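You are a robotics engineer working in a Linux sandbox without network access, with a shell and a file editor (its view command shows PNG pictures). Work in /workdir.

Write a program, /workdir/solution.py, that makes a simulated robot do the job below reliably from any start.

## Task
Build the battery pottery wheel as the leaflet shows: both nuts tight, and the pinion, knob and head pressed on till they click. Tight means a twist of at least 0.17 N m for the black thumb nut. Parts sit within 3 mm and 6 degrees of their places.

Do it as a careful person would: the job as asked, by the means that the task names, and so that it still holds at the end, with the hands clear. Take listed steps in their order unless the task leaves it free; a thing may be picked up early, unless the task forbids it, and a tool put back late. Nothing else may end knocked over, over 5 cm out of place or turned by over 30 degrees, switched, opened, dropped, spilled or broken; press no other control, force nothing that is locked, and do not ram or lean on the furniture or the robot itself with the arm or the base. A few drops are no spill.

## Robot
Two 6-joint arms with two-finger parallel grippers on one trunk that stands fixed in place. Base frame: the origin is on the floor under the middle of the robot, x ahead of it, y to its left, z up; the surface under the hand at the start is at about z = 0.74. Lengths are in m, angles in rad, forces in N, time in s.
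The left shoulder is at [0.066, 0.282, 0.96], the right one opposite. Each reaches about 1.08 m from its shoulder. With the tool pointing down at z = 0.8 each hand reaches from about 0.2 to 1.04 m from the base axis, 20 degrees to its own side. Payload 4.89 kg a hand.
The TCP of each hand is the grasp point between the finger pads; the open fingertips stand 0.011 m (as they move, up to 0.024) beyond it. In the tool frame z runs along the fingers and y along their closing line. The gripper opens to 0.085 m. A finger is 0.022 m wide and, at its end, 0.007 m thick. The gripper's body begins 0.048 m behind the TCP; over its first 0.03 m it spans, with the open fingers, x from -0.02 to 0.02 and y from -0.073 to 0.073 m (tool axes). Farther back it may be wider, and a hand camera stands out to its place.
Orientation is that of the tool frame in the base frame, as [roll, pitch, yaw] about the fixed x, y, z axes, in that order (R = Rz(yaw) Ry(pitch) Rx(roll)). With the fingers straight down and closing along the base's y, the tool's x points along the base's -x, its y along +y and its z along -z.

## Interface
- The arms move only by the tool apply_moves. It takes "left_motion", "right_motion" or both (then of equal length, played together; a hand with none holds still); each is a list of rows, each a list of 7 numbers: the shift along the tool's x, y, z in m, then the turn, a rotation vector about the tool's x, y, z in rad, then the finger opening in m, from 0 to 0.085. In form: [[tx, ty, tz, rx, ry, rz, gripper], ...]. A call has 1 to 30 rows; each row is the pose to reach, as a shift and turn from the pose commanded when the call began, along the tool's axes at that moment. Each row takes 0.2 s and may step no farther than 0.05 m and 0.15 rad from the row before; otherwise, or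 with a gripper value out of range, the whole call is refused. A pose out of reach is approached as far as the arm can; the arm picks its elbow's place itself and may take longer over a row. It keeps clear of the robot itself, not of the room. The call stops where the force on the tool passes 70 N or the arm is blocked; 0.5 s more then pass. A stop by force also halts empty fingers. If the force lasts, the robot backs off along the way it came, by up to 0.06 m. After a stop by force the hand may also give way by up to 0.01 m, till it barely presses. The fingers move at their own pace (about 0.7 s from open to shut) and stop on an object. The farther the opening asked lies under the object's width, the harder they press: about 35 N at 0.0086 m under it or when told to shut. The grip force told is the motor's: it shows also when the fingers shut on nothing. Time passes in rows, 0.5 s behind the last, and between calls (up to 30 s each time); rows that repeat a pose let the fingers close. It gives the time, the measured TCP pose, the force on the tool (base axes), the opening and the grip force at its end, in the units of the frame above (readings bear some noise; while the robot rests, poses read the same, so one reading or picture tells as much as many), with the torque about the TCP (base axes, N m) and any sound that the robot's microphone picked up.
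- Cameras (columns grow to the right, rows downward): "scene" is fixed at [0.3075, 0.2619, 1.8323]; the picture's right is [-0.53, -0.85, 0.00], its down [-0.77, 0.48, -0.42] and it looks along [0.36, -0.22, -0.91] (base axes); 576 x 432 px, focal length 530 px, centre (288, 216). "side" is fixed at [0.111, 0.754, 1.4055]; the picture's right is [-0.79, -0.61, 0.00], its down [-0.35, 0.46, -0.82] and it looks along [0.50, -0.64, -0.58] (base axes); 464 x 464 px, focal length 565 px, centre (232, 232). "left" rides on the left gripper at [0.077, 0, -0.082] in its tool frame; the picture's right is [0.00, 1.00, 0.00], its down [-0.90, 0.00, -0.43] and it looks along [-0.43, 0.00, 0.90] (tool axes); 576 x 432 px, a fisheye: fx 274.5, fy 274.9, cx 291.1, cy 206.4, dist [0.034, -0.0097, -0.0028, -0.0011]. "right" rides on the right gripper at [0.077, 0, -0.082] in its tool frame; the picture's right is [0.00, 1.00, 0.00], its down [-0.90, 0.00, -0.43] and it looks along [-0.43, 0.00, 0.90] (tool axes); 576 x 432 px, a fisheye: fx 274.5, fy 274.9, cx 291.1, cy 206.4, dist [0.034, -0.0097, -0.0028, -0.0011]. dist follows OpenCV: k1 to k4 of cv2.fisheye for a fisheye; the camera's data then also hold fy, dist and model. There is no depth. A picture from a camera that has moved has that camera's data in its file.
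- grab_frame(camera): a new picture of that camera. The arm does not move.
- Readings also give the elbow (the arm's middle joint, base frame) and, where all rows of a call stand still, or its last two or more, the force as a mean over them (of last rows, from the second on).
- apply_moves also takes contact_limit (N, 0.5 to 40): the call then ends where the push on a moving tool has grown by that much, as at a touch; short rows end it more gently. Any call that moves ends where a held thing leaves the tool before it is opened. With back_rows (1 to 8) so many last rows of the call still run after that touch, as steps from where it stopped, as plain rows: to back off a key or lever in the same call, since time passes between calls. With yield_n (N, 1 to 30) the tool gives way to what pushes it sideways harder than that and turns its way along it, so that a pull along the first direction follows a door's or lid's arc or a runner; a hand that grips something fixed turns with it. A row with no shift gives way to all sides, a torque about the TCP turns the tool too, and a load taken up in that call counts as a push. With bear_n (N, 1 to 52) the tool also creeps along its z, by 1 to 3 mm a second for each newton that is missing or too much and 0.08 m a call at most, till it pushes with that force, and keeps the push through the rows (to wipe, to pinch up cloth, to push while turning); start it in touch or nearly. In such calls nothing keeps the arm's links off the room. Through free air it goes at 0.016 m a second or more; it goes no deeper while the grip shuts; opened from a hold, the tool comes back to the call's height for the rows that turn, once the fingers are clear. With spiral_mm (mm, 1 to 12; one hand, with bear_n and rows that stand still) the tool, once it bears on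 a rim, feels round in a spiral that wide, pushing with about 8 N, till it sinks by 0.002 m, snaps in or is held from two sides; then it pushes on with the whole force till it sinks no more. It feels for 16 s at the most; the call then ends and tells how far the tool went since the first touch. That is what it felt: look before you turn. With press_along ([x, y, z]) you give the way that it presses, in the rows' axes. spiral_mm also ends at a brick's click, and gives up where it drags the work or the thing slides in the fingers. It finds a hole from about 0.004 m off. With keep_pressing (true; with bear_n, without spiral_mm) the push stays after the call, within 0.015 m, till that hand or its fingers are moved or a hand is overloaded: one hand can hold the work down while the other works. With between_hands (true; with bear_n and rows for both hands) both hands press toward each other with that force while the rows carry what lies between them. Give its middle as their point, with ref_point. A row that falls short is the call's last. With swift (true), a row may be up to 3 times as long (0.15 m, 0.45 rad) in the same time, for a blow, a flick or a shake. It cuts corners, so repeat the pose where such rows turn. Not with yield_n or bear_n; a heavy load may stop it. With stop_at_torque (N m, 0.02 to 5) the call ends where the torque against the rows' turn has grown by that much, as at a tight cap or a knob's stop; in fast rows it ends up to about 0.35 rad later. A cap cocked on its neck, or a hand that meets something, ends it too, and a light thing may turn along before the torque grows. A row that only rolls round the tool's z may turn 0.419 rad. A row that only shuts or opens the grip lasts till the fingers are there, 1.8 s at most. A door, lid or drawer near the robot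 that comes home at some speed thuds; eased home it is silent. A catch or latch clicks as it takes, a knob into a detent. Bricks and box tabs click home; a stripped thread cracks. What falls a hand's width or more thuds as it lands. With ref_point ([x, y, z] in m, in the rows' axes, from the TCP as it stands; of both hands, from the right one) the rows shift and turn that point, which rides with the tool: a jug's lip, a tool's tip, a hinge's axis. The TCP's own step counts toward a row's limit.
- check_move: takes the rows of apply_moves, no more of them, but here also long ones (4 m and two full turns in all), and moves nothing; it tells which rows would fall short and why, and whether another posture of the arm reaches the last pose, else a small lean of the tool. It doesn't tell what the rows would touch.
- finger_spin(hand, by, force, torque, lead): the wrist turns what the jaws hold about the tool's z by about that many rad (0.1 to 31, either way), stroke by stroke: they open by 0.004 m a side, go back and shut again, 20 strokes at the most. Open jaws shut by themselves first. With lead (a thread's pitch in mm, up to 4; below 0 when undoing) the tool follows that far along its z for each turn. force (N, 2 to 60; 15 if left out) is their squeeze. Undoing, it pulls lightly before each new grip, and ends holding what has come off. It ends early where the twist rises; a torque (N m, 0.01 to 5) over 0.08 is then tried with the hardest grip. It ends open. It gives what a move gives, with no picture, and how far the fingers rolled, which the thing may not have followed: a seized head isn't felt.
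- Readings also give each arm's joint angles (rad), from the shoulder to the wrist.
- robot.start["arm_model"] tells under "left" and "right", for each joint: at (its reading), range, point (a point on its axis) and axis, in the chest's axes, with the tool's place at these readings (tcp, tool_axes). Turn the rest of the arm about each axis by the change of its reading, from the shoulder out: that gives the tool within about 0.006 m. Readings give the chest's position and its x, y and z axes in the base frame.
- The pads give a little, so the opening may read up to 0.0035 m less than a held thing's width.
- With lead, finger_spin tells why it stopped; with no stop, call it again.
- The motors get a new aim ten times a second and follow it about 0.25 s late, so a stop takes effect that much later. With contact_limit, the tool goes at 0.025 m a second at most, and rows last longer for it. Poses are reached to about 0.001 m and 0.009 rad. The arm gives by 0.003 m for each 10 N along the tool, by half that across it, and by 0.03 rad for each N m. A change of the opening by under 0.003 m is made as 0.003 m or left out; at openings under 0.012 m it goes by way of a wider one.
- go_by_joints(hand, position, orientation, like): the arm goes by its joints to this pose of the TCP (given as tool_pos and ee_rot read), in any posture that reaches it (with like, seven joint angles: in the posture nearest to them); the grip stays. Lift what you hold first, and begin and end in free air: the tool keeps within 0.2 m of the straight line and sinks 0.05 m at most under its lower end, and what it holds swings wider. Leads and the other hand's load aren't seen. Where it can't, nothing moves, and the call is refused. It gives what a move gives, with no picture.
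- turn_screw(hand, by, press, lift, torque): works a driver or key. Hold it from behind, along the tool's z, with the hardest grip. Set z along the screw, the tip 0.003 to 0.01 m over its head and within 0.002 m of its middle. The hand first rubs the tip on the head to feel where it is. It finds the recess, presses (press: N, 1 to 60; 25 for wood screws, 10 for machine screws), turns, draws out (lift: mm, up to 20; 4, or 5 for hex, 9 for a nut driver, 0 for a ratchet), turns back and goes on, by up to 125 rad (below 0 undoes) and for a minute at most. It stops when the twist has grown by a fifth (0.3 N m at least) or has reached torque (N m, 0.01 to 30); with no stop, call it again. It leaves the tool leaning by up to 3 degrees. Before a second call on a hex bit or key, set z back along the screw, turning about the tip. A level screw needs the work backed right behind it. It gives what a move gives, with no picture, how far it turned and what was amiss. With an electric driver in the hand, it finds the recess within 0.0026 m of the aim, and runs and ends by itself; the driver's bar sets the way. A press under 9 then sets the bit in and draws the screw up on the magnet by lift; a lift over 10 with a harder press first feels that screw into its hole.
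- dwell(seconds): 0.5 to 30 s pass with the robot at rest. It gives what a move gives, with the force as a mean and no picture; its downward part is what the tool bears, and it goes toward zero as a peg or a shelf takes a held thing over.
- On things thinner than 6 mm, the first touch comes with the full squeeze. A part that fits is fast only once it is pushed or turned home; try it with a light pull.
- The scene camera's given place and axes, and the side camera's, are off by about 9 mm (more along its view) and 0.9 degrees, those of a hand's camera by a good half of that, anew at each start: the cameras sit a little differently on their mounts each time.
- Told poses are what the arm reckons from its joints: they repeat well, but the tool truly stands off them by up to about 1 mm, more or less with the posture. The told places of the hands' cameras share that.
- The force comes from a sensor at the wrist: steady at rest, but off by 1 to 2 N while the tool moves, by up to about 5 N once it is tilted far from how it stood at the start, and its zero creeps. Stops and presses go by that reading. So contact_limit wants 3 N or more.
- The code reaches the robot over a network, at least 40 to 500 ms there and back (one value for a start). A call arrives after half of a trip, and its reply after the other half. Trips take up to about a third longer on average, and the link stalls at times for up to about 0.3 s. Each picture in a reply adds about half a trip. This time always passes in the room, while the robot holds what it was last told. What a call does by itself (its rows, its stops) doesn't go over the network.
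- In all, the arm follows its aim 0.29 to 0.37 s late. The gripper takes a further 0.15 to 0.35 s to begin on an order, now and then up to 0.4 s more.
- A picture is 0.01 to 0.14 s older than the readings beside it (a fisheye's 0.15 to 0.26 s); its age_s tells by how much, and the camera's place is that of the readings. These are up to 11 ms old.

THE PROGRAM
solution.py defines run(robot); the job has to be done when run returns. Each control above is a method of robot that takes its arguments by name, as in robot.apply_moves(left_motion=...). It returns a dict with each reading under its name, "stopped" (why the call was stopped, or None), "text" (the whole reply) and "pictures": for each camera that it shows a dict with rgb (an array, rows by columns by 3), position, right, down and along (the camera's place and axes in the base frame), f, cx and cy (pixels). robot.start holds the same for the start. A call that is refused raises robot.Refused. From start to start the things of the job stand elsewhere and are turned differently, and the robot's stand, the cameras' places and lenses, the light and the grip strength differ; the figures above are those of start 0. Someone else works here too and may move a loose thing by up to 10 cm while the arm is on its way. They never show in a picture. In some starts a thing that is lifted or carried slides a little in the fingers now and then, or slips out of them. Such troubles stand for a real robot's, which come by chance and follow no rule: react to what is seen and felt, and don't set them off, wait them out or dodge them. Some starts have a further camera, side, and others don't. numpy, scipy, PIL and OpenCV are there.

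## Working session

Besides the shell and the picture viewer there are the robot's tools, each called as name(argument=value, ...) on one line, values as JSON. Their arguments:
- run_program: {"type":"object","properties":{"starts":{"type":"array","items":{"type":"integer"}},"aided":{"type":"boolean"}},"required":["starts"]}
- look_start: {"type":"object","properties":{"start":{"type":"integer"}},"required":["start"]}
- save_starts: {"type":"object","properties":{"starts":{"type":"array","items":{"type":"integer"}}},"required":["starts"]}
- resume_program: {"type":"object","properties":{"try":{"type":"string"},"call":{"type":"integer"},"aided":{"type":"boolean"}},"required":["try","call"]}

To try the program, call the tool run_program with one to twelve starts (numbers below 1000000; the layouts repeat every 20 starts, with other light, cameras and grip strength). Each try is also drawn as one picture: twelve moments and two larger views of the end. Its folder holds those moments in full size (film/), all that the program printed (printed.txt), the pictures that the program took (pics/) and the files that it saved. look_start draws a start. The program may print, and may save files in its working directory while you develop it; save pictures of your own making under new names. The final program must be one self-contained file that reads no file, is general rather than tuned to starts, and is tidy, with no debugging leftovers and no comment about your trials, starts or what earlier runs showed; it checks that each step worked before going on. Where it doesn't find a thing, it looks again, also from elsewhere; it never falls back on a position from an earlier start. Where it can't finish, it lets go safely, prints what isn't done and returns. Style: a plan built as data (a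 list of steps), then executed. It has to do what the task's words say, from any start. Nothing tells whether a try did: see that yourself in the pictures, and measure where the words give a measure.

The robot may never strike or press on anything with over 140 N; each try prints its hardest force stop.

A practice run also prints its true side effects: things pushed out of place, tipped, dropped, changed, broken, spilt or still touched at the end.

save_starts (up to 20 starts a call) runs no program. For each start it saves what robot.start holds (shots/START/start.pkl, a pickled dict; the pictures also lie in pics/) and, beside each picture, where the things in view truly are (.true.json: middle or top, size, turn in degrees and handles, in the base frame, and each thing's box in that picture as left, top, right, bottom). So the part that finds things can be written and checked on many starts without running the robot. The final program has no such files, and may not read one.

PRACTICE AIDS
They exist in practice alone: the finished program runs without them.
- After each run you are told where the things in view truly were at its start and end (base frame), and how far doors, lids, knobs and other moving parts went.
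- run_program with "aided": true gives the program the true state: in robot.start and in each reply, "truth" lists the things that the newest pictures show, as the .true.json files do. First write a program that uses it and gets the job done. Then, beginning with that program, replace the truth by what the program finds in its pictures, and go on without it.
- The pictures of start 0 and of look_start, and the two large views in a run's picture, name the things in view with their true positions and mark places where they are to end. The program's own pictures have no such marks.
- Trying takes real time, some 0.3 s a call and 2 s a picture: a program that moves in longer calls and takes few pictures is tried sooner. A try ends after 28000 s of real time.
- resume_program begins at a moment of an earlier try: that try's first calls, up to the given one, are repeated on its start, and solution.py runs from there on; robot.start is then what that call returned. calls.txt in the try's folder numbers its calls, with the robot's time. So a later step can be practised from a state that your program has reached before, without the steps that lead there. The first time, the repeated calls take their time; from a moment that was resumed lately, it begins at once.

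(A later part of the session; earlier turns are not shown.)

View /workdir/tmp/b.png

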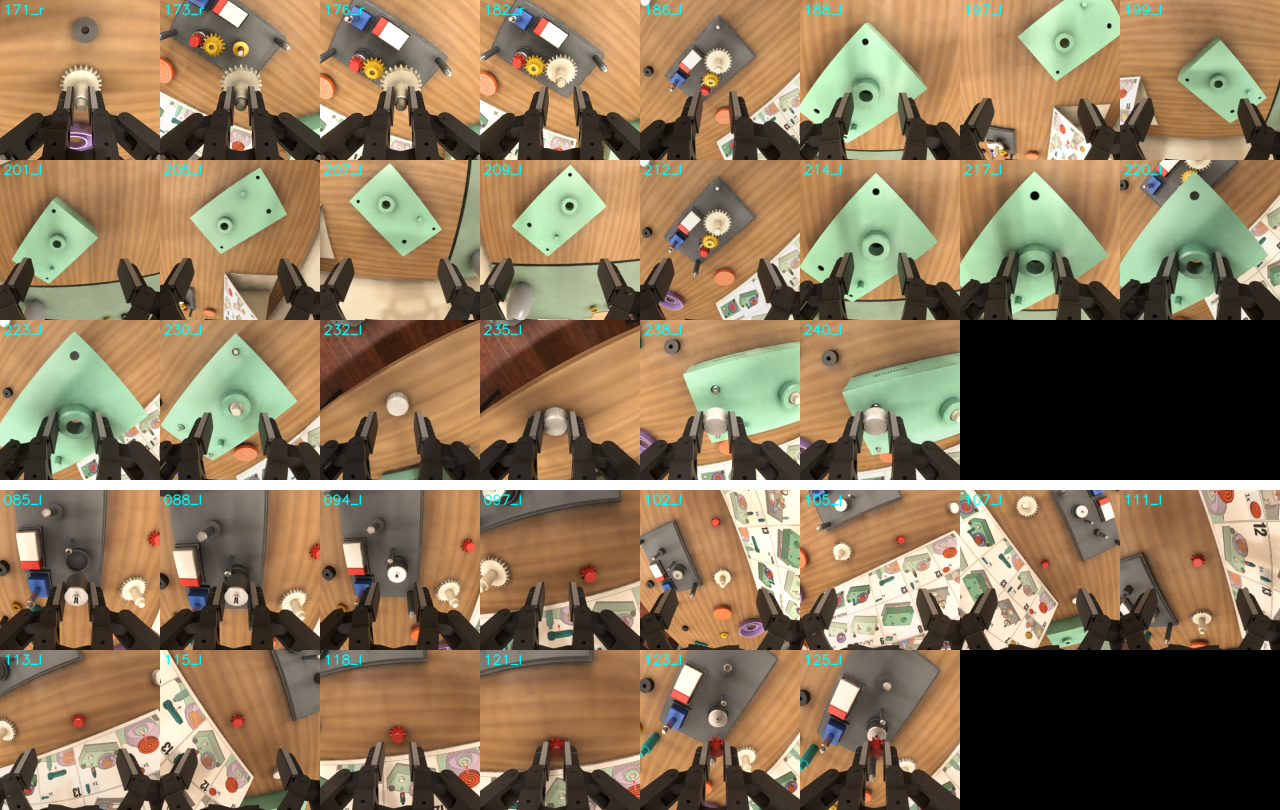

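View /workdir/tmp/a88.png

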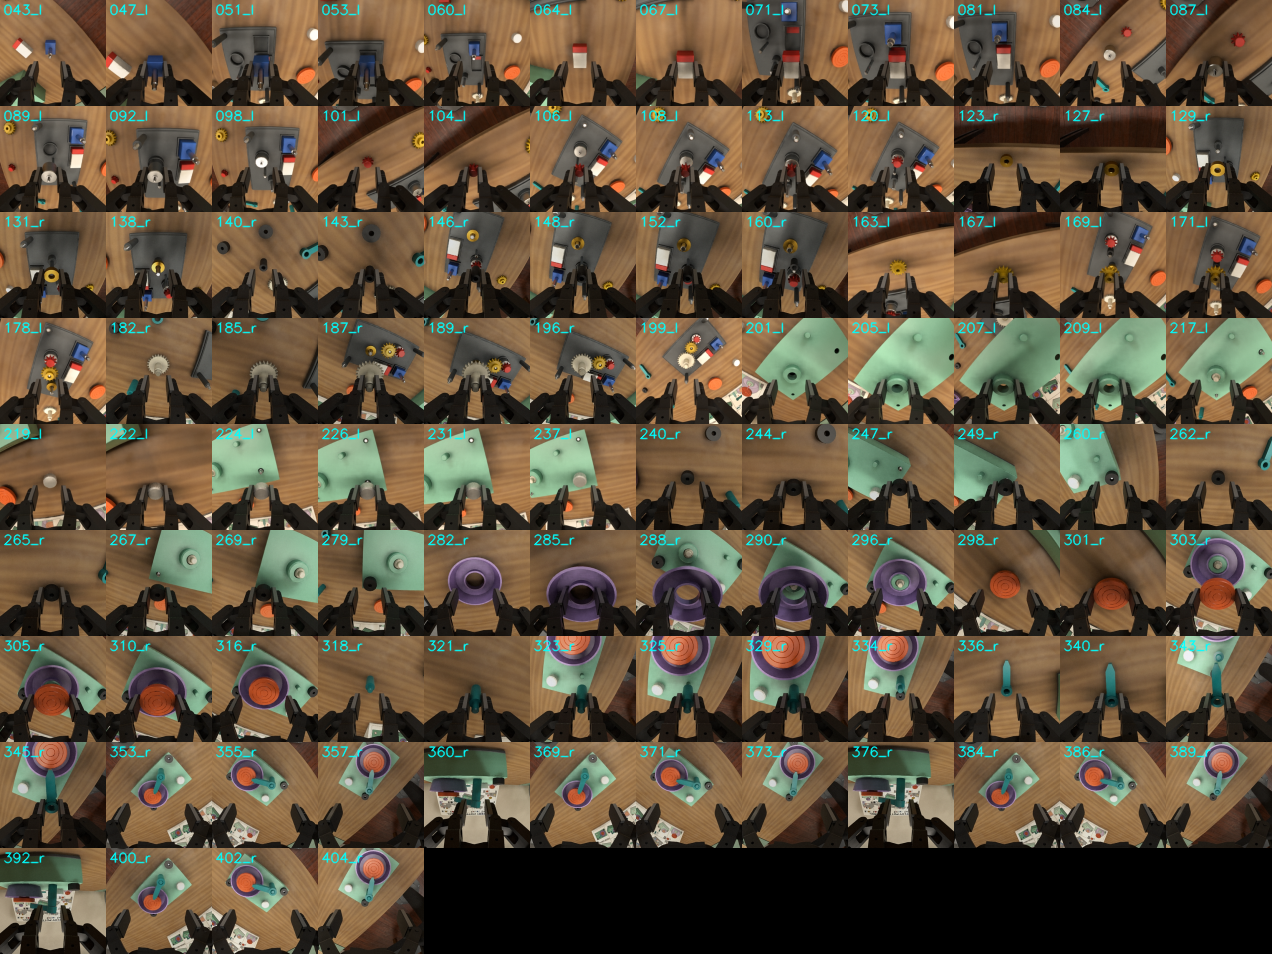

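```bash
cd /workdir && sed -n '/^class Hand/,/^class Bench/p' solution.py | head -480
```

```text
class Handle:
    """A place by which the jaws can hold a part."""
    width: float
    height: float           # of its middle
    x: float = 0
    jaws: tuple = None      # allowed directions of the closing line; None is any, and x lies along it


@dataclass(eq=False)
class Part:
    name: str
    solids: list
    handles: list = ()      # the part is put in by the first of them
    tips: float = 0         # height of the fingertips over the part's foot in that grip
    period: float = 0       # turn after which the part looks the same; 0 if it is round
    reversible: bool = False        # looks the same when it is upside down
    rights: float = 0       # greatest tilt from which it surely falls back on its foot
    rests: tuple = (90,)    # tilts at which it stays lying

    def __post_init__(self):
        above = np.array([0.0, 0.0, 2.0])
        edges = outline(self.solids, above, MM)[0]
        self.low, self.high = edges.min(0), edges.max(0)
        self.middle, self.height = (self.low + self.high) / 2, self.high[2]
        self.radius = norm(edges[:, :2], axis=1).max()
        self.cloud = surface(self.solids, max(4 * MM, self.radius / 16))
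        self.colour = self.solids[0].colour
        self.bounds = [box(self.colour, *self.middle[:2] / MM, *(self.high - self.low)[:2] / MM, 0, self.height / MM)]
        body = outline([solid for solid in self.solids if solid.colour == self.colour], above, MM)[0]
        self.core = (body.min(0) + body.max(0)) / 2     # middle of what has the main colour

    @property
    def keyed(self):
        """Whether the part fits only when it is turned the right way."""
        return self.period > 90

    def overturned(self, pose):
        return pose @ frame((0, 0, self.height), rot([np.pi, 0, 0]))


def socket(radius):
    """The mouth of a hole in the underside of a part."""
    return rod('hole', [(radius, 0)], -0.05)


SPINDLE, IDLER_PIN, MOTOR_RING, CONTROL_POCKET = (-35, 0), (1.8, 17.2), (27.5, 24.05), (62, -30)
BATTERY_POCKET, PEG, STUDS = (10, -36.2), (36.3, 34.1), ((80, 45), (-80, -45))

CHASSIS = Part('chassis', [
    box('grey', 0, 0, 190, 120, 0, 9.8), box('grey', 0, 0, 184, 114, 9.8, 13), box('grey', 0, 0, 184, 114, 13, 15, 2.3),
    *pocket('grey', *BATTERY_POCKET, 50.5, 28.5, 15, 23), box('red', 28.1, -36.2, 12.5, 25.5, 15, 15.2),
    *pocket('grey', *CONTROL_POCKET, 32.5, 26.3, 15, 21.7), rod('grey', [(16.2, 23)], 15, 13.6, MOTOR_RING),
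    rod('grey', [(9, 34.3)], 15, at=SPINDLE), rod('steel', [(3.9, 65.5)], 34.3, at=SPINDLE),
    rod('steel', [(3, 57)], 15, at=IDLER_PIN),
    *[rod('grey', [(5.9, 62)], 15, at=at) for at in STUDS], *[rod('steel', [(3, 72)], 62, at=at) for at in STUDS],
], period=360)
PILLAR = Part('pillar', [rod('grey', [(5.9, 62)])], [Handle(11.8, 50)], tips=40)
CONTROL = Part('speed control', [box('blue', 0, 0, 30, 24, 0, 21.3), rod('steel', [(4.1, 50.5), (2.5, 59.5)], 21.3)],
               [Handle(24, 14, jaws=(90,)), Handle(30, 14, jaws=(0,)), Handle(8.2, 38)], tips=9, period=180, rights=30)
BATTERY = Part('battery pack', [box('white', -6, 0, 36, 26, 0, 18), box('red', 18, 0, 12, 26, 0, 18)],
               [Handle(26, 12, jaws=(90,)), Handle(48, 12, jaws=(0,))], tips=10, period=360, reversible=True, rights=35)
MOTOR = Part('motor', [rod('tin', [(12.7, 26.3)]), rod('steel', [(2.1, 36)], 26.3)],
             [Handle(25.6, 17), Handle(25.6, 4), Handle(25.6, 23), Handle(4.2, 33)], tips=12, rights=30)
PINION = Part('pinion', [Gear('red', 10, 6.5, 11.7), rod('red', [(7.35, 16.1)], 8), socket(2.2)],
              [Handle(14.7, 13), Handle(23, 4)], tips=9.5, period=36, rights=40, rests=(115, 180))
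BEARING = Part('thrust bearing', [rod('brass', [(12, 9)], bore=4.7)], [Handle(24, 5.5)],
               tips=2, reversible=True, rights=50)
SLEEVE = Part('spacer sleeve', [rod('black', [(7.3, 28)], bore=3.5)],
              [Handle(14.6, 18), Handle(14.6, 3), Handle(14.6, 25)], tips=15, reversible=True, rights=15)
IDLER = Part('idler gear', [Gear('yellow', 16, 13.4, 18.2), rod('yellow', [(8.1, 16.3)], 8, 3.4), socket(3.4)],
             [Handle(16, 13), Handle(36, 4)], tips=9.5, period=22.5, rights=55, rests=(90, 180))
SPINDLE_GEAR = Part('spindle gear',
                    [Gear('white', 24, 21.4, 25.9), rod('white', [(8, 37.8), (4.9, 47)], 8), socket(4.2)],
                    [Handle(16, 26), Handle(51.5, 4)], tips=22, period=15, rights=50, rests=(118,))
COVER = Part('cover', [
    box('green', 0, 0, 190, 120, 0, 53.7), rod('green', [(16.8, 70)], 53.7, 8.8, SPINDLE),
    rod('green', [(4.6, 68)], 53.7, at=PEG), rod('hole', [(5.55, 53.8)], 53.7, at=CONTROL_POCKET),
    *[rod('hole', [(3.7, 53.8)], 53.7, at=at) for at in STUDS],
], [Handle(34.6, 65, SPINDLE[0], (0, 15, -15, 30, -30, 45, -45))], tips=56, period=360, rights=20)
KNOB = Part('speed knob', [rod('white', [(13, 15)]), socket(2.6)], [Handle(26, 8)], tips=3, rights=40, rests=(90, 180))
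NUTS = [Part('thumb nut', [rod('black', [(12.5, 13)], bore=3.3)], [Handle(25, 7)],
             tips=3, reversible=True, rights=45, rests=(90, 180)) for _ in STUDS]
PAN = Part('slip pan', [
    Lathe('purple', [(18.6, 0), (43, 0), (50, 27), (46.8, 27), (40.6, 3),
                     (21.7, 3), (21.7, 13), (18.6, 13), (18.6, 0)]),
], [Handle(43.4, 11), Handle(32, 8, 30.5), Handle(6, 21, 46.5)], tips=5, rights=70, rests=(180,))
HEAD = Part('wheel head', [rod('orange', [(8, 13), (27.8, 21)]), socket(5)], [Handle(55.6, 17), Handle(16, 6)],
            tips=11.5, rights=10, rests=(33, 90, 180))
POST = Part('guide post', [rod('teal', [(9.3, 46), (5, 62)]), socket(4.9)],
            [Handle(18.6, 32), Handle(18.6, 8), Handle(10, 56)], tips=30, rights=10)
GUIDE_ARM = Part('guide arm', [
    rod('teal', [(10.5, 14)], bore=5.5),
    Prism('teal', [(8.5, -6.35), (45.2, -6.35), (55.7, -2), (55.7, 2), (45.2, 6.35), (8.5, 6.35)], 0, 11.7),
], [Handle(21, 7, 0, (90,)), Handle(12.7, 7, 28, (90,)), Handle(66, 7, 22.6, (0,))],
    tips=3, period=360, rights=30, rests=(90, 177))
LEAFLET = Part('leaflet', [box('print', 0, 0, 272, 410, 0, 260, inset=(135, 0))], period=360)


GAP = 8 * MM                # between a held part and what it is about to meet
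LEANS = (0, 8 * DEG, 16 * DEG)      # a tool that leans outward reaches farther


@dataclass(eq=False)
class Step:
    part: Part
    onto: Part              # the part that receives it
    at: tuple               # its place on the chassis
    height: float           # of its foot once it is home
    entry: float            # height at which its foot first meets something
    finish: str = 'set'     # 'set', 'click', 'tighten' or 'level'
    yaw: float = 0
    meshes: Part = None

    @property
    def seat(self):
        return upright(self.at[0] * MM, self.at[1] * MM, self.height * MM, self.yaw * DEG)

    @property
    def rise(self):
        """Height over the seat from which the part is lowered."""
        return (self.entry - self.height) * MM + GAP

    @property
    def leans(self):
        return (0,) if self.finish == 'tighten' else LEANS

    @property
    def slack(self):
        """Height over the seat below which the part has entered as far as it goes without its finish."""
        return {'click': 4.3, 'tighten': 9}.get(self.finish, 2.8) * MM


TOWARD_HEAD = np.degrees(np.arctan2(SPINDLE[1] - PEG[1], SPINDLE[0] - PEG[0]))

PLAN = [
    Step(CONTROL, CHASSIS, CONTROL_POCKET, 16, 22),
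    Step(BATTERY, CHASSIS, BATTERY_POCKET, 16, 23),
    Step(MOTOR, CHASSIS, MOTOR_RING, 16, 23),
    Step(PINION, MOTOR, MOTOR_RING, 44, 52, 'click'),
    Step(BEARING, CHASSIS, SPINDLE, 35, 66),
    Step(SLEEVE, CHASSIS, IDLER_PIN, 16, 59),
    Step(IDLER, CHASSIS, IDLER_PIN, 44, 59, meshes=PINION),
    Step(SPINDLE_GEAR, CHASSIS, SPINDLE, 44, 66, meshes=IDLER),
    Step(COVER, CHASSIS, (0, 0), 10.7, 91),
    Step(KNOB, CONTROL, CONTROL_POCKET, 68, 76, 'click'),
    Step(NUTS[0], CHASSIS, STUDS[0], 64.5, 72, 'tighten'),
    Step(NUTS[1], CHASSIS, STUDS[1], 64.5, 72, 'tighten'),
    Step(PAN, COVER, SPINDLE, 64.5, 91),
    Step(HEAD, SPINDLE_GEAR, SPINDLE, 82.5, 91, 'click'),
    Step(POST, COVER, PEG, 64.5, 79),
    Step(GUIDE_ARM, POST, PEG, 110.5, 127, 'level', yaw=TOWARD_HEAD),
]
STEP_OF = {step.part: step for step in PLAN}


# ---------------------------------------------------------------- pictures

WIDE_REACHES = (6, 4, 2.5, 1.5, 1, 1)       # pixels within which a fit looks for edges, round by round
STRESS_HUE = 1.3 * np.eye(3) - 0.6 / 3      # weighs changes of hue more than changes of brightness


def tip_reach(opening):
    """How far the fingertips stand beyond the TCP at this opening."""
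    return np.sqrt(0.057 ** 2 - (opening / 2 - 0.0067) ** 2) - 0.0326


@lru_cache(100)
def gripper(opening):
    """Boxes that enclose the fingers and the gripper's body, in the tool frame."""
    half, tip = opening / 2 / MM, tip_reach(opening) / MM
    fingers = [link for s in (-1, 1) for link in (
        box('black', 0, s * (half + 4), 22.5, 8, tip - 20, tip),
        box('black', 0, s * (half + 7), 22.5, 14, tip - 42, tip - 20),
        box('black', 0, s * (half + 19), 40, 38, -70, tip - 35))]
    return fingers + [box('black', 0, 0, 76, 130, -160, -50)]


def sample(image, pixels):
    flat = pixels.reshape(-1, 2).astype(np.float32)
    rows = np.zeros((len(flat) // 1024 + 1, 1024, 2), np.float32)
    rows.reshape(-1, 2)[:len(flat)] = flat
    values = cv2.remap(image, rows, None, cv2.INTER_LINEAR, borderMode=cv2.BORDER_REPLICATE)
    return values.reshape(-1, *image.shape[2:])[:len(flat)].reshape(*pixels.shape[:-1], *image.shape[2:])


def told_pose(picture):
    u, _, vt = np.linalg.svd(np.c_[picture['right'], picture['down'], picture['along']])
    return frame(picture['position'], u @ vt)


class View:
    """A picture of a hand's fisheye camera, with the fingers that stand in it."""

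    def __init__(self, picture, told, mount, tool, opening, usual_gain):
        self.rgb = picture['rgb']
        self.told, self.pose, self.tool = told, told @ mount, tool
        self.screens = [(gripper(opening), tool)]       # the fingers and what they hold
        self.focal = np.array([picture['f'], picture['fy']])
        self.centre = np.array([picture['cx'], picture['cy']])
        self.distortion = [*picture['dist'][::-1], 1]
        self.gain = self.exposure(usual_gain)
        self.light = {}     # on the level faces of each material: below 0 is shade, 1 is glare
        smooth = cv2.GaussianBlur((self.rgb @ STRESS_HUE).astype(np.float32), (0, 0), 0.6)
        self.slopes = [cv2.Scharr(smooth, -1, 1 - k, k, scale=1 / 32) for k in (0, 1)]

    @property
    def eye(self):
        return self.pose[:3, 3]

    def exposure(self, usual):
        """How bright each channel is, judged by the bare table if enough of it shows."""
        pixels = lattice((0, 0), np.array(self.rgb.shape[1::-1]) - 1, 5).reshape(-1, 2)
        colours, (x, y, _) = sample(self.rgb, pixels) + 1.0, self.on_table(self.rays(pixels)).T
        red, green, blue = colours.T
        wooden = ((abs(red / green - 1.35) < 0.22) | (red > 250)) & (abs(blue / green - 0.68) < 0.13) & (green > 45)
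        wooden &= (x > 0.45) & (x < 1.15) & (abs(y) < 0.6) & self.inside(pixels)
        if wooden.mean() < 0.03:
            return usual
        wood = np.median(colours[wooden], axis=0)
        gain, clipped = wood / WOOD, wood > 248
        return np.where(clipped, np.maximum(gain, gain[~clipped].mean()), gain)

    def on_table(self, rays):
        return self.eye + rays * (TABLE - self.eye[2]) / np.minimum(rays[..., 2:], -1e-6)

    def pixels(self, local):
        across = np.maximum(np.hypot(local[..., 0], local[..., 1]), 1e-9)
        angle = np.minimum(np.arctan2(across, local[..., 2]), 1.5)
        scale = angle * np.polyval(self.distortion, angle * angle) / across
        return self.centre + self.focal * local[..., :2] * scale[..., None]

    def project(self, points):
        return self.pixels(carry(inv(self.pose), points))

    def rays(self, pixels):
        flat = (pixels - self.centre) / self.focal
        angle = bent = norm(flat, axis=-1, keepdims=True)
        for _ in range(4):
            angle = bent / np.polyval(self.distortion, angle * angle)
        return np.concatenate([unit(flat) * np.sin(angle), np.cos(angle)], -1) @ self.pose[:3, :3].T

    def inside(self, pixels):
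        framed = ((pixels > 3) & (pixels < np.array(self.rgb.shape[1::-1]) - 4)).all(-1)
        return framed & (norm(pixels - self.centre, axis=-1) < 1.03 * self.focal[0])

    def shows(self, points, others=()):
        """Which of the points are in the picture and hidden neither by the hand nor by other things."""
        depth = cast([*self.screens, *others], self.eye, unit(points - self.eye))[0]
        return self.inside(self.project(points)) & (depth > norm(points - self.eye, axis=1) - 0.4 * MM)

    def window(self, part, pose, margin):
        """Corners of the rectangle of pixels round a part."""
        pixels = self.project(carry(pose, part.cloud))
        return pixels.min(0) - margin, pixels.max(0) + margin

    def colours(self, scene, which, level):
        """The colours in which a scene on the table should show, given what `cast` found."""
        looks = []
        for colour in [solid.colour for solids, _ in scene for solid in solids]:
            (top, wall, glaring), light = np.array(COLOURS[colour]), self.light.get(colour, 0)
            looks.append((wall, top + light * (glaring - top if light > 0 else top)))
        wall, top = np.moveaxis(np.array(looks + [(WOOD, WOOD)])[which], 1, 0)
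        return np.minimum((wall + level[:, None] * (top - wall)) * self.gain, 255)

    def paint(self, scene, pixels):
        return self.colours(scene, *cast(scene, self.eye, self.rays(pixels))[1:])

    def edges(self, model, others):
        """The edges of a model that show in this view: points, normals and the step in colour across them."""
        scene, points, tangents = [*model, *others], [], []
        for solids, pose in model:
            step = max(MM, norm(pose[:3, 3] - self.eye) * 2.5 / self.focal[0])
            local_points, local_tangents = outline(solids, carry(inv(pose), self.eye), step)
            points.append(carry(pose, local_points))
            tangents.append(local_tangents @ pose[:3, :3].T)
        points, tangents = np.concatenate(points), np.concatenate(tangents)
        pixels, seen = self.project(points), self.shows(points, scene)
        normals = unit(self.project(points + 0.1 * MM * tangents) - pixels) @ [[0, 1], [-1, 0]]
        points, pixels, normals = points[seen], pixels[seen], normals[seen]
        sides = self.paint(scene, np.r_[pixels + 0.7 * normals, pixels - 0.7 * normals])
        steps = (sides[:len(points)] - sides[len(points):]) @ STRESS_HUE
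        plain = norm(steps, axis=1) > 15
        return points[plain], normals[plain], unit(steps[plain])

    def contrast(self, pixels, normals, steps):
        """Strength of the edges at these pixels, as far as they run and change colour as expected."""
        gx, gy = (sample(slope, pixels) for slope in self.slopes)
        agreeing = np.maximum(((gx * normals[..., :1] + gy * normals[..., 1:]) * steps).sum(-1), 0)
        return agreeing ** 3 / ((gx * gx + gy * gy).sum(-1) + 1e-6)

    def nearest_edge(self, pixels, normals, steps, reach):
        """Offset along each normal to the best edge within about `reach` pixels, and its weight."""
        offsets = np.arange(-np.ceil(4 * reach) - 2, np.ceil(4 * reach) + 3) / 2
        probes = pixels[:, None] + offsets[:, None] * normals[:, None]
        strength = self.contrast(probes, normals[:, None], steps[:, None])
        before, peak, after = strength[:, :-2], strength[:, 1:-1], strength[:, 2:]
        merit = peak * (peak >= before) * (peak > after) * np.exp(-0.5 * (offsets[1:-1] / reach) ** 2)
        best = np.arange(len(pixels)), merit.argmax(1)
        before, peak, after, found = before[best], peak[best], after[best], merit[best] > 0
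        offset = found * (offsets[best[1] + 1] + 0.25 * (before - after) / np.minimum(before - 2 * peak + after, -1e-6))
        return offset, found * peak ** 2 / (peak ** 2 + 16) / (1 + (1.5 * offset / reach) ** 2)


def fit(views, model, spread, others=(), reaches=(3, 2, 1.5, 1, 1), mount_spread=None):
    """Moves a model, a list of (solids, pose), as one body until its edges lie on those in the views.

    `spread` tells how far its first member may be expected to shift along and turn about the base's axes. With
    `mount_spread` the camera's error on its mount is solved for too, and is put into the views.
    Returns the first member's pose and the share of the model's edges that the views bear out.
    """
    spread = np.r_[spread, np.zeros(6) if mount_spread is None else mount_spread]
    pivot, free, state = frame(model[0][1][:3, 3]), np.flatnonzero(spread), np.zeros(12)

    def pixels(view, points, state):
        camera = view.pose if mount_spread is None else view.told @ nudge(state[6:])
        return view.pixels(carry(inv(camera) @ pivot @ nudge(state[:6]), points))

    if mount_spread is not None:
        mount = inv(views[0].told) @ views[0].pose
        state[6:] = *mount[:3, 3], *turn_of(mount)
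    for reach in reaches:
        now = pivot @ nudge(state[:6])
        normal = np.diag(spread[free] ** -2.0)
        pull, weights = -normal @ state[free], []
        for view in views:
            points, normals, steps = view.edges([(solids, now @ inv(pivot) @ pose) for solids, pose in model], others)
            points = carry(inv(now), points)
            at = pixels(view, points, state)
            offset, weight = view.nearest_edge(at, normals, steps, reach)
            rates = np.array([((pixels(view, points, state + 1e-6 * np.eye(12)[i]) - at) * normals).sum(1) * 1e6
                              for i in free])
            normal, pull = normal + (rates * weight) @ rates.T, pull + rates @ (weight * offset)
            weights.append(weight)
        state[free] += np.linalg.solve(normal, pull)
        for view in views if mount_spread is not None else ():
            view.pose = view.told @ nudge(state[6:])
    weights = np.concatenate(weights)
    return pivot @ nudge(state[:6]) @ inv(pivot) @ model[0][1], weights.sum() / (len(weights) + 5)


def freedom(part, pose, distance, angle=0.15):
    """The spread for `fit` of a part that can slide and turn on what it rests on."""
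    return np.array([distance, distance, 0, 0, 0, angle * (part.period > 0 or lean_of(pose) > 1e-3)])


# ---------------------------------------------------------------- finding things

def likeness(seen, expected):
    """How well colours agree, from 0 to 1. Shade counts for little, hue for much."""
    ratio = np.log(seen + np.float32(35)) - np.log(expected + np.float32(35))
    shade = ratio.mean(-1)
    hue = ((ratio - shade[..., None]) ** 2).sum(-1)
    return np.exp(-0.5 * (hue / 0.11 ** 2 + (shade / np.where(shade < 0, 0.4, 0.25)) ** 2))


def likeness_to(view, colours, seen):
    """Likeness to the best of the named materials."""
    blends = np.array([(0, 1, 0), (0.5, 0.5, 0), (1, 0, 0), (0.6, 0, 0.4), (0.2, 0, 0.8), (-0.2, 0, 1.2)])
    faces = np.minimum(np.concatenate([blends @ COLOURS[colour] for colour in colours]) * view.gain, 255)
    return np.max([likeness(seen, face) for face in faces.astype(np.float32)], axis=0)


def likeness_to_wood(view, seen):
    """Likeness to the table, which an overexposed picture shows in its true hue only in the shade."""
    wood = WOOD * view.gain
    return np.maximum(likeness(seen, np.minimum(wood, 255)), likeness(seen, wood * min(1, 255 / wood.max())))


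def inland(corners, points):
    """How far inside a convex, counter-clockwise outline the points lie."""
    inward = unit(np.roll(corners, -1, 0) - corners) @ [[0, 1], [-1, 0]]
    return (points[..., :2] @ inward.T - (corners * inward).sum(1)).min(-1)


class Backdrop:
    """A view at half size, and how well the table and the things already known explain each pixel."""

    def __init__(self, view, known, table):
        self.view = view
        self.seen = cv2.pyrDown(view.rgb).astype(np.float32)
        pixels = lattice((0, 0), np.array(self.seen.shape[:2]) - 1, 1)[..., ::-1] * 2
        rays = view.rays(pixels)
        self.explained = likeness_to_wood(view, self.seen)
        self.open = inland(table, view.on_table(rays)) > 0.008
        for part, pose in known:
            low, high = view.window(part, pose, 6)
            near = ((pixels >= low) & (pixels <= high)).all(-1)
            which, level = np.full(near.shape, -1), np.zeros(near.shape)
            _, which[near], level[near] = cast([(part.solids, pose)], view.eye, rays[near])
            covered, fits = maximum_filter(which >= 0, 3), np.ones(near.shape)
            if part is not LEAFLET:
                fits[covered] = likeness_to(view, {solid.colour for solid in part.solids}, self.seen[covered])
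            # A dark part stands out from the chassis only if the plate's even grey is taken strictly.
            plate = ~maximum_filter((which != 2) | (level < 0.99), 3)
            if part is CHASSIS and plate.any():
                fits[plate] = likeness(self.seen[plate], np.median(self.seen[plate], axis=0)) ** 2
                fits *= 3
            self.explained[covered] = np.maximum(self.explained, fits)[covered]
            self.open |= covered
        unscreened = cast(view.screens, view.eye, rays.reshape(-1, 3))[1] < 0
        self.open &= view.inside(pixels) & unscreened.reshape(self.open.shape)

    def novelty(self, colours):
        """For each pixel, the chance that it shows one of the materials where none is known to be."""
        fits = likeness_to(self.view, colours, self.seen)
        return (fits / (fits + self.explained + 0.03)).astype(np.float32)


def candidates(backdrops, part, points, allowed, count):
    """Of the allowed points of a lattice, those at which the views agree on something of the part's colour."""
    total, weight = 0, 0.3
    for backdrop in backdrops:
        view = backdrop.view
        size = min((part.high - part.low)[:2]) / 2 * view.focal[0] / 2 / (view.eye[2] - TABLE)
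        novelty, shown = np.maximum(backdrop.novelty([part.colour]), 0.2) - 0.2, backdrop.open.astype(np.float32)
        inner, outer = (cv2.GaussianBlur(novelty * shown, (0, 0), k * size)
                        / (cv2.GaussianBlur(shown, (0, 0), k * size) + 0.01) for k in (0.5, 1.5))
        pixels = view.project(points)
        trust = sample(shown, pixels / 2) * view.inside(pixels) * unit(view.eye - points)[..., 2] ** 4
        total, weight = total + trust * sample(inner - 0.7 * outer, pixels / 2), weight + trust
    votes = allowed * total / weight
    peaks = (votes == maximum_filter(votes, 7)) & (votes > max(0.02, 0.2 * votes.max()))
    return points[peaks][np.argsort(-votes[peaks])[:count]]


class Trial:
    """Rates poses of a part near one point by how its colours fill its silhouette, and only that."""

    def __init__(self, backdrops, part, point, others):
        self.part, self.patches = part, []
        reach = norm(part.high - part.middle) * 1.2 + 10 * MM
        for backdrop in backdrops:
            view = backdrop.view
            radius = reach * view.focal[0] / norm(point - view.eye)
            patch = lattice((-radius, -radius), (radius, radius), max(1, radius / 22))
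            pixels = view.project(point) + patch.reshape(-1, 2)
            pixels = pixels[view.inside(pixels) & (sample(backdrop.open.astype(np.float32), pixels / 2) > 0.9)]
            rays, seen = view.rays(pixels), sample(view.rgb.astype(np.float32), pixels)
            explained = sample(backdrop.explained.astype(np.float32), pixels / 2)
            fits = {colour: likeness_to(view, [colour], seen) for colour in {s.colour for s in part.solids}}
            chances = np.array([fits[s.colour] / (fits[s.colour] + explained + 0.03) for s in part.solids])
            self.patches.append((view.eye, rays, cast(others, view.eye, rays)[0], chances))

    def gain(self, pose):
        total = 0
        for eye, rays, hidden_beyond, chances in self.patches:
            depth, which, _ = cast([(self.part.solids, pose)], eye, rays)
            shown = np.flatnonzero(depth < hidden_beyond)
            total += (chances[which[shown], shown] - 0.3).sum()
        return total

    def climb(self, pose, steps):
        """Improves a pose by shifts and by turns about the part's middle, in ever smaller steps."""
        best, middle = self.gain(pose), frame(self.part.middle)
        for scale in (1, 0.5, 0.25):
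            for _ in range(4):
                before = best
                for step in np.diag(steps)[np.flatnonzero(steps)] * scale:
                    for sign in (1, -1):
                        tried = pose @ middle @ nudge(sign * step) @ inv(middle)
                        gain = self.gain(tried)
                        if gain > best:
                            best, pose = gain, tried
                            break
                if best == before:
                    break
        return best, pose


def colour_match(view, part, pose, others):
    """The share that a part explains of what stands out from the background in and close round its silhouette.

    Also sets how the part's material is lit in the view.
    """
    low, high = view.window(part, pose, 10)
    grid = lattice(low, high, max(1, (high - low).max() / 70))
    shape, pixels, scene = grid.shape[:2], grid.reshape(-1, 2), [(part.solids, pose), *others]
    rays = view.rays(pixels)
    _, which, level = cast(scene, view.eye, rays)
    own = (which >= 0) & (which < len(part.solids))
```

```bash
cd /workdir; cat tmp/u.py; sed -n '/^class Hand:/,/^class Bench/p' solution.py | head -330
```

```text
import sys,json; sys.path.insert(0,'/workdir/dev')
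from off import *
wheel.note=lambda *a,**k:None
BR=frame((0.077,0,-0.0817),np.c_[(0,1,0),(-0.9027,0,-0.4303),(-0.4303,0,0.9027)])
class Run:
    def __init__(s,run):
        s.run=run
        fs=sorted((f for f in glob.glob(f'/workdir/runs/{run}/pics/*.png') if '/000_' not in f),key=lambda f:int(f.split('/')[-1].split('_')[0]))
        s.fs={int(f.split('/')[-1].split('_')[0]):f for f in fs}; s.mount={'left':np.eye(4),'right':np.eye(4)}; s.dz={'left':0,'right':0}
        s.gain={'left':np.ones(3),'right':np.ones(3)}
        s.bench=b=Bench(); allv=[]
        for h in ('left','right'):
            ns=[n for n,f in s.fs.items() if h in f][:7]; V=[s.view(n) for n in ns]
            b.table=table_outline(allv+V[:4]); b.loose.pop(CHASSIS,None); b.find_standing(V[:4],[CHASSIS])
            pose,sup=fit(V,[(CHASSIS.solids,b.loose[CHASSIS])],[0.01,0.01,MM,0,0,0.1],reaches=(10,8,6,4,3,2,1.5,1,1),mount_spread=[0.005,0.005,0.01]+[0.012]*3)
            s.mount[h]=inv(V[0].told)@V[0].pose; s.dz[h]=pose[2,3]-TABLE; b.loose[CHASSIS]=raised(pose,-s.dz[h]); allv+=V
        b.table=table_outline(allv)
    def view(s,n,w=0.085):
        f=s.fs[n]; h='left' if 'left' in f else 'right'
        d=json.load(open(f[:-3]+'json')); d['rgb']=cv2.imread(f)[...,::-1].copy()
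        told=raised(told_pose(d),-s.dz[h]); v=View(d,told,s.mount[h],told@inv(BR),w,s.gain[h]); s.gain[h]=v.gain; v.hand=h; return v
    def mount_upto(s,k):
        s.bench.mounted={st.part:st.seat for st in PLAN[:k]}
class Hand:
    """One arm with its gripper and camera. `pose` is the commanded pose of the TCP."""

    def __init__(self, robot, name):
        self.robot, self.name = robot, name
        self.side = 1 if name == 'left' else -1
        self.shoulder = np.array([0.06, 0.42 * self.side, 0.96])
        self.rest = frame((0.38, 0.56 * self.side, 1.0), tool_axes(0))
        self.mount = np.eye(4)      # from the camera's told pose to its true one
        self.height_error = 0.0     # of the told poses, against the table
        self.gain = np.ones(3)      # of the camera, in its last picture
        self.brackets = []          # the camera's told pose in the tool frame, from each picture
        self.heard = ''             # all sounds since this was last cleared
        self.load = None
        self.read(robot.start)
        self.pose = self.measured
        self.opening = min(self.width, WIDE_OPEN)

    def read(self, reply):
        self.reply = reply
        self.width, self.force = reply[f'{self.name}_gripper_width'], np.array(reply[f'{self.name}_force'])
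        self.heard += str(reply.get('heard', ''))

    @property
    def measured(self):
        axes = Rotation.from_euler('xyz', self.reply[f'{self.name}_ee_rot']).as_matrix()
        return raised(frame(self.reply[f'{self.name}_tool_pos'], axes), -self.height_error)

    def look(self):
        picture = self.robot.grab_frame(camera=self.name)['pictures'][self.name]
        told = raised(told_pose(picture), -self.height_error)
        self.brackets.append(inv(self.measured) @ told)
        bracket = np.mean(self.brackets, axis=0)
        u, _, vt = np.linalg.svd(bracket[:3, :3])
        self.pose = told @ inv(frame(bracket[:3, 3], u @ vt))
        view = View(picture, told, self.mount, self.pose, min(self.width, WIDE_OPEN), self.gain)
        self.gain = view.gain
        return view

    def outward(self, point):
        return np.arctan2(point[1] - self.shoulder[1], point[0] - self.shoulder[0])

    def posture(self, pose):
        """At a pose: the wrist's joints from the hand to the forearm, the arm's bearing and its last joint's turn."""
        last = backed(pose, 0.242)[:3, 3]
        bearing = self.outward(last) + self.side * np.arcsin(min(1, 0.134 / norm((last - self.shoulder)[:2])))
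        across = np.array([-np.sin(bearing), np.cos(bearing), 0])
        link = unit(np.cross(pose[:3, 2], across))
        middle = last - 0.1 * link
        joints = np.array([last, middle, middle - across * ((last - self.shoulder) @ across)])
        return joints, bearing, np.arctan2(link @ pose[:3, 1], -link @ pose[:3, 0])

    def span(self, pose):
        return norm(self.posture(pose)[0][-1] - self.shoulder)

    def reaches(self, pose):
        """Whether the arm gets to a pose in its usual posture; with the hand near the forearm it swings out of that."""
        (last, middle, first), _, twist = self.posture(pose)
        spare_twist = WRIST_RANGE - abs(twist) - 0.6 * (1 + pose[2, 2])     # leaning takes some
        crossed = min(pose[1, 3] * self.side, last[1] * self.side) < -0.3
        if not SHORTEST_SPAN < norm(first - self.shoulder) < LONGEST_SPAN - 2 * MM or spare_twist < 0 or crossed:
            return False
        fold = unit(first - middle) @ pose[:3, 2]
        return fold < 0.2 or fold < 0.6 and clearance([*gripper(WIDE_OPEN), CAMERA], pose, first[None]) > FOREARM_ROOM

    def nearest_reached(self, pose):
        """The pose, drawn toward the shoulder as far as is needed to reach it."""
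        inward = frame((*unit(self.shoulder[:2] - pose[:2, 3]) * 3 * MM, 0))
        while self.span(pose) > LONGEST_SPAN:
            pose = inward @ pose
        return pose

    def room(self, pose, opening, points):
        """Least distance from the points to the hand at a pose, or from its wrist to the table."""
        joints = self.posture(pose)[0]
        nearest = min(norm(points[::3] - joint, axis=1).min(initial=joint[2] - TABLE) for joint in joints)
        return min(clearance(gripper(opening) + CAMERA_AND_WRIST, pose, points), nearest - JOINT_RADIUS)

    def free_room(self, pose, points):
        """The same for the hand as it is now, and for what it holds."""
        beside_load = clearance(self.load.part.bounds, pose @ self.load.held, points) if self.load else 1
        return min(self.room(pose, max(self.opening, self.width), points), beside_load)

    def between(self, start, end, step=0.047):
        """Poses in rows' distance along the straight way from one pose to another, within the wrist's range."""
        (_, bearing0, twist0), (_, bearing1, twist1) = self.posture(start), self.posture(end)
        shift, swing = end[:3, 3] - start[:3, 3], bearing1 - twist1 - bearing0 + twist0
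        swing += wrap(yaw_of(plumb(end)) - yaw_of(plumb(start)) - swing)
        rest = turn_of(inv(upright(0, 0, 0, swing) @ start) @ end)
        count = int(max(norm(shift) / step, (abs(swing) + norm(rest)) / 0.14)) + 1
        return [frame(start[:3, 3] + t * shift, rot([0, 0, t * swing]) @ start[:3, :3] @ rot(t * rest))
                for t in np.arange(1, count + 1) / count]

    def play(self, poses, **options):
        """Goes through the poses; returns why the motion was stopped, or None."""
        for first in range(0, len(poses), 22):
            start, batch = self.pose, poses[first:first + 22]
            rows = [[*map(float, (*step[:3, 3], *turn_of(step), self.opening))]
                    for step in inv(start) @ np.array(batch)]
            self.read(self.robot.apply_moves(**{f'{self.name}_motion': rows}, **options))
            error = inv(batch[-1]) @ self.measured
            short = norm(error[:3, 3]) > 6 * MM or norm(turn_of(error)) > 0.05
            self.pose = self.measured if short or self.reply['stopped'] or 'bear_n' in options else batch[-1]
            self.check_hold()
            if self.reply['stopped'] or short and 'bear_n' not in options:
                return self.reply['stopped'] or 'the arm fell short'
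        return None

    def move(self, *poses, step=0.047, **options):
        """Goes straight from pose to pose, with a halt at each corner."""
        rows, start = [], self.pose
        for pose in poses:
            rows += rows[-1:] + self.between(start, pose, step)
            start = pose
        return self.play(rows, **options)

    def go(self, *poses, **options):
        """Like move, through free air."""
        stopped = self.move(*poses, **options)
        if stopped:
            raise Trouble(f'the {self.name} hand did not get where it was sent: {stopped}')

    def bear(self, poses, force, **options):
        """Goes through the poses while it presses straight down."""
        return self.play(poses, bear_n=force, press_along=[*map(float, -self.pose[2, :3])], **options)

    def withdraw(self, pose):
        """Goes to a pose after pressing; the first move only takes the push off."""
        self.move(self.nearest_reached(pose))
        self.pose = self.measured
        self.go(self.nearest_reached(pose))

    def check_hold(self):
        if not self.load:
            return
        part, change = self.load.part, abs(self.width - self.load.width)
        if self.width < min(self.load.width - 3 * MM, 3 * MM):
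            pose, self.load = self.pose @ self.load.held, None
            raise Lost(part, pose)
        if change > 2.5 * MM:
            self.load.width, self.load.skewed = self.width, True
            raise Trouble(f'the {part.name} has turned in the fingers')

    def set_opening(self, opening):
        self.opening = float(np.clip(opening, 0, WIDE_OPEN))
        self.play([self.pose])

    def grip(self, width):
        """Shuts on a thing of this width and tells whether it is there. Wide jaws that miss it stop short."""
        self.set_opening(width - 9 * MM if width > 0.03 else 0)
        self.opening = 0
        return abs(self.width - width) < 3.5 * MM


# ---------------------------------------------------------------- choosing grips

FINGER_ROOM = 12 * MM       # by which the jaws stand wider than a part that they go round
HOVER = 20 * MM             # of the fingertips over a part that is looked at
STEEP = np.cos(63 * DEG)    # the tool never points less steeply down than this


@dataclass
class Way:
    """How a hand moves a part: the poses of the tool where it grips and where it lets go."""
    cost: float = np.inf
    hand: Hand = None
    width: float = 0
    pick: np.ndarray = None
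    place: np.ndarray = None
    play: float = FINGER_ROOM       # of the jaws round the part as it is picked


def cheapest(ways):
    return min(ways, key=lambda way: way.cost, default=Way())


def clear_of(part, pose, tool, width):
    """The tool drawn back from a grip until its fingertips are well over the part."""
    tips = backed(tool, -tip_reach(width))
    return backed(tool, (carry(pose, part.cloud)[:, 2].max() + HOVER - tips[2, 3]) / -tool[2, 2])


def grip_cost(hand, tool, width, rise, points, play=FINGER_ROOM):
    """How awkward a grip is; infinite where the hand would hit something or cannot rise from it.

    With the least play, fingers that might graze a neighbour are allowed, at a high cost.
    """
    if not all(map(hand.reaches, (tool, raised(tool, rise), backed(tool, rise)))):
        return np.inf
    room = hand.room(tool, width + play, points)
    if room < (play - 8 * MM) / 2.6 or over_table(gripper(width) + CAMERA_AND_WRIST, tool) < MM:
        return np.inf
    tight = 0.02 / min(room, 0.02) if room > MM else 60 - 40 * room / MM
    span, twist = hand.span(tool), abs(hand.posture(tool)[2])
    return tight + 0.25 * twist + 2 * (twist > 2.6) + span + 60 * max(0, span - 0.78)


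def grips(part, pose, lean):
    """The tool poses that hold an upright part by its first handle; the second half is the first turned round."""
    handle = part.handles[0]
    jaws = np.arange(0, 180, 15) if handle.jaws is None else np.array(handle.jaws)
    tips = carry(pose, np.array([handle.x, 0, part.tips + 11 * np.sin(lean)]) * MM)
    return [backed(frame(tips, tool_axes(yaw_of(pose) + turn * DEG, lean)), tip_reach(handle.width * MM))
            for turn in np.r_[jaws - 90, jaws + 90]]


def upright_way(hand, part, source, target, rise, lean, points):
    """The best way for a hand to move an upright part by its first handle and to rise again from the target."""
    width, picks, places = part.handles[0].width * MM, grips(part, source, lean), grips(part, target, lean)
    costs = np.add.outer([grip_cost(hand, pick, width, part.height - part.tips * MM + HOVER, points) for pick in picks],
                         [grip_cost(hand, place, width, rise, points) for place in places])
    if part.keyed:
        same = np.eye(len(picks), dtype=bool)
        costs[~(same | np.roll(same, len(picks) // 2, 0) & (part.period == 180))] = np.inf
    i, j = np.unravel_index(costs.argmin(), costs.shape)
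    return Way(costs[i, j] + 20 * lean, hand, width, picks[i], places[j])


def side_way(hands, part, pose, points):
    """The best grip on an upright part from the side, with the jaws closing about along the pose's x."""
    width, play, ways = part.handles[0].width * MM, 10 * MM, []
    for hand, turn, lean, height in product(hands, (70, -70), (55, 62), (24, 26)):
        middle = pose @ frame((0, 0, height * MM), tool_axes(turn * DEG, lean * DEG))
        pick = backed(middle, tip_reach(width) - 6 * MM)
        cramped = 8 * max(0, 0.58 - hand.span(pick))
        ways.append(Way(grip_cost(hand, pick, width, 0.06, points, play) + cramped, hand, width, pick, play=play))
    return cheapest(ways)


def approaches(part, up):
    """(rank, width, point, tool axes) in the part's frame: across each handle and, last, from end to end."""
    for rank, handle in enumerate(part.handles):
        turns = (np.arctan2(up[1], up[0]) / DEG + np.arange(0, 360, 15) if handle.jaws is None
                 else np.add.outer(handle.jaws, (-90, 90)).ravel())
        for turn, lean in product(turns, range(-180, 180, 10)):
            axes = tool_axes(turn * DEG, lean * DEG)
            along = axes[:, 1] if handle.jaws is None else np.array([1, 0, 0])
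            for x in {handle.x, -handle.x if handle.jaws is None else handle.x}:
                yield rank, handle.width * MM, (x * along + (0, 0, handle.height)) * MM, axes
    for turn, lean in product((0, np.pi), range(-180, 180, 15)):
        yield 3, part.height, part.middle, rot([np.pi / 2, 0, 0]) @ tool_axes(turn, lean * DEG)


def holds(part, pose):
    """(cost, width, tool pose in the part's frame) of the grips from above on a part that lies in any way."""
    up = pose[2, :3]
    for rank, width, point, axes in approaches(part, up):
        askew, steepness = abs(up @ axes[:, 1]), -up @ axes[:, 2]
        if askew > 0.6 or steepness < STEEP:
            continue
        for depth, offset in product((8, 4, 1), (0, 4, -4, 8, -8)):
            hold = backed(frame(point + axes @ (offset, 0, depth) * MM, axes), tip_reach(width))
            if (over_table(gripper(width) + CAMERA_AND_WRIST, pose @ hold) > MM
                    and clearance(gripper(width + 3 * MM), hold, part.cloud) > MM
                    and clearance(gripper(width + FINGER_ROOM), hold, part.cloud) > 1.5 * MM):
                yield 2 * rank + 6 / depth + abs(offset) / 4 + 8 * askew + 4 * (1 - steepness), width, hold


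def stance(part, hold, width, lying):
    """(cost, pose at the origin of the table) in which a held part is put down as nearly upright as the hold allows.

    What cannot be stood up in one go is laid down so that it stays; if need be, just as it is `lying`.
    """
    tilts = [(4 * tilt / part.rights, tilt) for tilt in np.linspace(0, part.rights, 5)]
    tilts += [(20 + rest / 6, rest) for rest in part.rests]
    options = [(cost, frame(axes=rot(hold[:3, 1] * sign * tilt * DEG)))
               for cost, tilt in tilts for sign in (1, -1) if abs(hold[2, 1]) < 0.5]
    options.append((55, frame(axes=lying[:3, :3])))
    for cost, pose in options:
        steepness = -pose[2, :3] @ hold[:3, 2]
        if steepness > STEEP:
            pose[2, 3] = TABLE - carry(pose, part.cloud)[:, 2].min()
            if over_table(gripper(width) + CAMERA_AND_WRIST, pose @ hold) > 1.5 * MM:
                return cost + 4 * (1 - steepness), pose
    return np.inf, None


@lru_cache(20)
def righting_holds(part, up):
    """Some (width, hold) by which a part that lies with this direction up can be brought nearer to upright."""
    pose = frame(axes=rot(unit(np.cross(up, (1e-9, 0, 1))) * np.arccos(up[2])))
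    pose[2, 3] = TABLE - carry(pose, part.cloud)[:, 2].min()
    found = {}
    for _, width, hold in holds(part, pose):
        stand = stance(part, hold, width, pose)[1]
        if stand is not None and lean_of(stand) < lean_of(pose) - 0.1:
            found.setdefault((width, *hold[:3, :3].round(2).ravel()), (width, hold))
    return list(found.values())


def way_to_table(hands, part, source, usable, spots, points, suits):
    """A way to put a part, by one of the usable holds, on the first spot that has room and where its pose `suits`."""
    near, lying = points[norm(points - source[:3, 3], axis=1) < 0.45], settled(part, source)
    choices, failed = [], set()
    for cost, width, hold in usable:
        extra, stand = stance(part, hold, width, lying)
        for hand in hands if stand is not None else ():
            for play in FINGER_ROOM / np.array([1, 2, 3]):
                awkward = grip_cost(hand, source @ hold, width, 0.04, near, play)
                if awkward < np.inf:
                    way = Way(0, hand, width, source @ hold, play=play)
                    choices.append((cost + extra + awkward + 0.06 / play, way, hold, stand))
                if awkward < 8:
                    break
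    for _, way, hold, stand in sorted(choices, key=lambda choice: choice[0]):
        kind = way.hand, *(stand @ hold)[2, :3].round(1)
        for x, y in spots if kind not in failed else ():
            targets = [upright(x, y, 0, yaw * DEG) @ stand for yaw in range(0, 360, 20)]
            places = [(grip_cost(way.hand, target @ hold, way.width, 0.04, points), target) for target in targets
                      if way.hand.reaches(target @ hold) and clearance(part.bounds, target, points) > 10 * MM]
            for way.cost, target in sorted(places, key=lambda place: place[0])[:3]:
                if way.cost < np.inf and suits(target):
                    way.place = target @ hold
                    return way
        failed.add(kind)
    return Way()


# ---------------------------------------------------------------- what stands where

SURE = 0.13                 # least rating at which a part counts as seen
LIKELY = 0.045              # the same for one that is known to have gone astray
PILE = 0.13                 # no fallen part lies higher than this over the table


class Bench:
```

```bash
cd /workdir && python - <<'E'
import glob
for s,lo,hi in ((81,255,400),):
    L=[l.split() for l in open(f'runs/035_start{s}/calls.txt')]
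    fs=sorted(glob.glob(f'runs/035_start{s}/pics/*.png'),key=lambda f:int(f.split('/')[-1].split('_')[0]))
    fs=[f.split('/')[-1][:-4] for f in fs if not f.split('/')[-1].startswith('000')]
    k=0;t0=0;out=[]
    for l in L:
        n,t,name=int(l[0]),float(l[1]),l[3]
        tag=''
        if name=='grab_frame': tag=fs[k];k+=1
        if lo<=n<=hi: out.append(f"{n}:{'['+tag+']' if tag else name[:5]}({t-t0:.1f})")
        t0=t
    print(' '.join(out))
E
```

```text
255:apply(1.5) 256:apply(1.2) 257:apply(4.0) 258:[299_left](0.4) 259:apply(4.0) 260:[301_left](0.5) 261:apply(3.8) 262:[303_left](0.5) 263:apply(35.6) 264:apply(1.4) 265:[307_left](0.5) 266:apply(3.9) 267:[309_left](0.4) 268:apply(3.9) 269:[311_left](0.4) 270:apply(33.8) 271:[313_left](0.4) 272:apply(3.5) 273:apply(2.6) 274:[317_left](0.5) 275:apply(5.9) 276:apply(3.7) 277:apply(2.8) 278:apply(1.6) 279:apply(1.6) 280:apply(1.3) 281:apply(6.3) 282:apply(2.0) 283:[326_left](0.4) 284:apply(2.7) 285:apply(1.9) 286:apply(1.6) 287:apply(1.5) 288:apply(1.3) 289:apply(4.8) 290:[333_left](0.4) 291:apply(3.9) 292:[335_left](0.4) 293:apply(3.8) 294:[337_left](0.4) 295:apply(35.7) 296:apply(1.6) 297:[341_left](0.4) 298:apply(3.9) 299:[343_left](0.4) 300:apply(3.9) 301:[345_left](0.4) 302:apply(17.7) 303:apply(5.5) 304:apply(1.6) 305:[349_right](0.4) 306:apply(2.8) 307:apply(2.4) 308:apply(1.7) 309:apply(1.4) 310:apply(1.3) 311:apply(5.3) 312:[356_right](0.5) 313:apply(3.8) 314:[358_right](0.5) 315:apply(3.8) 316:[361_right](0.4) 317:apply(35.7) 318:apply(1.7) 319:[364_right](0.5) 320:apply(3.8) 321:[366_right](0.4) 322:apply(3.9) 323:[368_right](0.4) 324:apply(24.3) 325:[371_right](0.4) 326:apply(2.8) 327:apply(2.5) 328:apply(2.1) 329:apply(1.4) 330:apply(1.3) 331:apply(3.9) 332:[378_right](0.4) 333:apply(3.8) 334:[380_right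](0.4) 335:apply(3.9) 336:[382_right](0.5) 337:apply(35.7) 338:apply(1.6) 339:[385_right](0.5) 340:apply(3.8) 341:[388_right](0.4) 342:apply(3.9) 343:[390_right](0.3) 344:apply(18.5) 345:apply(5.6) 346:apply(1.6) 347:[394_left](0.4) 348:apply(2.8) 349:apply(1.9) 350:apply(2.1) 351:apply(1.5) 352:apply(1.2) 353:apply(5.5) 354:apply(1.3) 355:[402_left](0.4) 356:apply(3.9) 357:[404_left](0.4) 358:apply(3.9) 359:[406_left](0.3) 360:apply(31.0) 361:apply(1.8) 362:[410_left](0.4) 363:apply(3.9) 364:[412_left](0.4) 365:apply(3.9) 366:[414_left](0.4) 367:apply(17.5) 368:[416_left](0.4) 369:apply(3.2) 370:apply(2.3) 371:[419_left](0.4) 372:apply(5.7) 373:apply(4.9) 374:apply(2.6) 375:apply(1.8) 376:apply(1.7) 377:apply(1.3) 378:apply(1.6) 379:apply(1.5) 380:apply(1.2) 381:apply(5.5) 382:apply(4.8) 383:[431_left](0.4) 384:apply(3.9) 385:[433_left](0.4) 386:apply(3.9) 387:[436_left](0.4) 388:apply(32.0) 389:apply(1.7) 390:[439_left](0.4) 391:apply(3.9) 392:[441_left](0.5) 393:apply(3.9) 394:[443_left](0.4) 395:apply(22.4) 396:apply(4.8) 397:[446_right](0.4) 398:apply(3.8) 399:apply(2.0) 400:[450_right](0.4)
```

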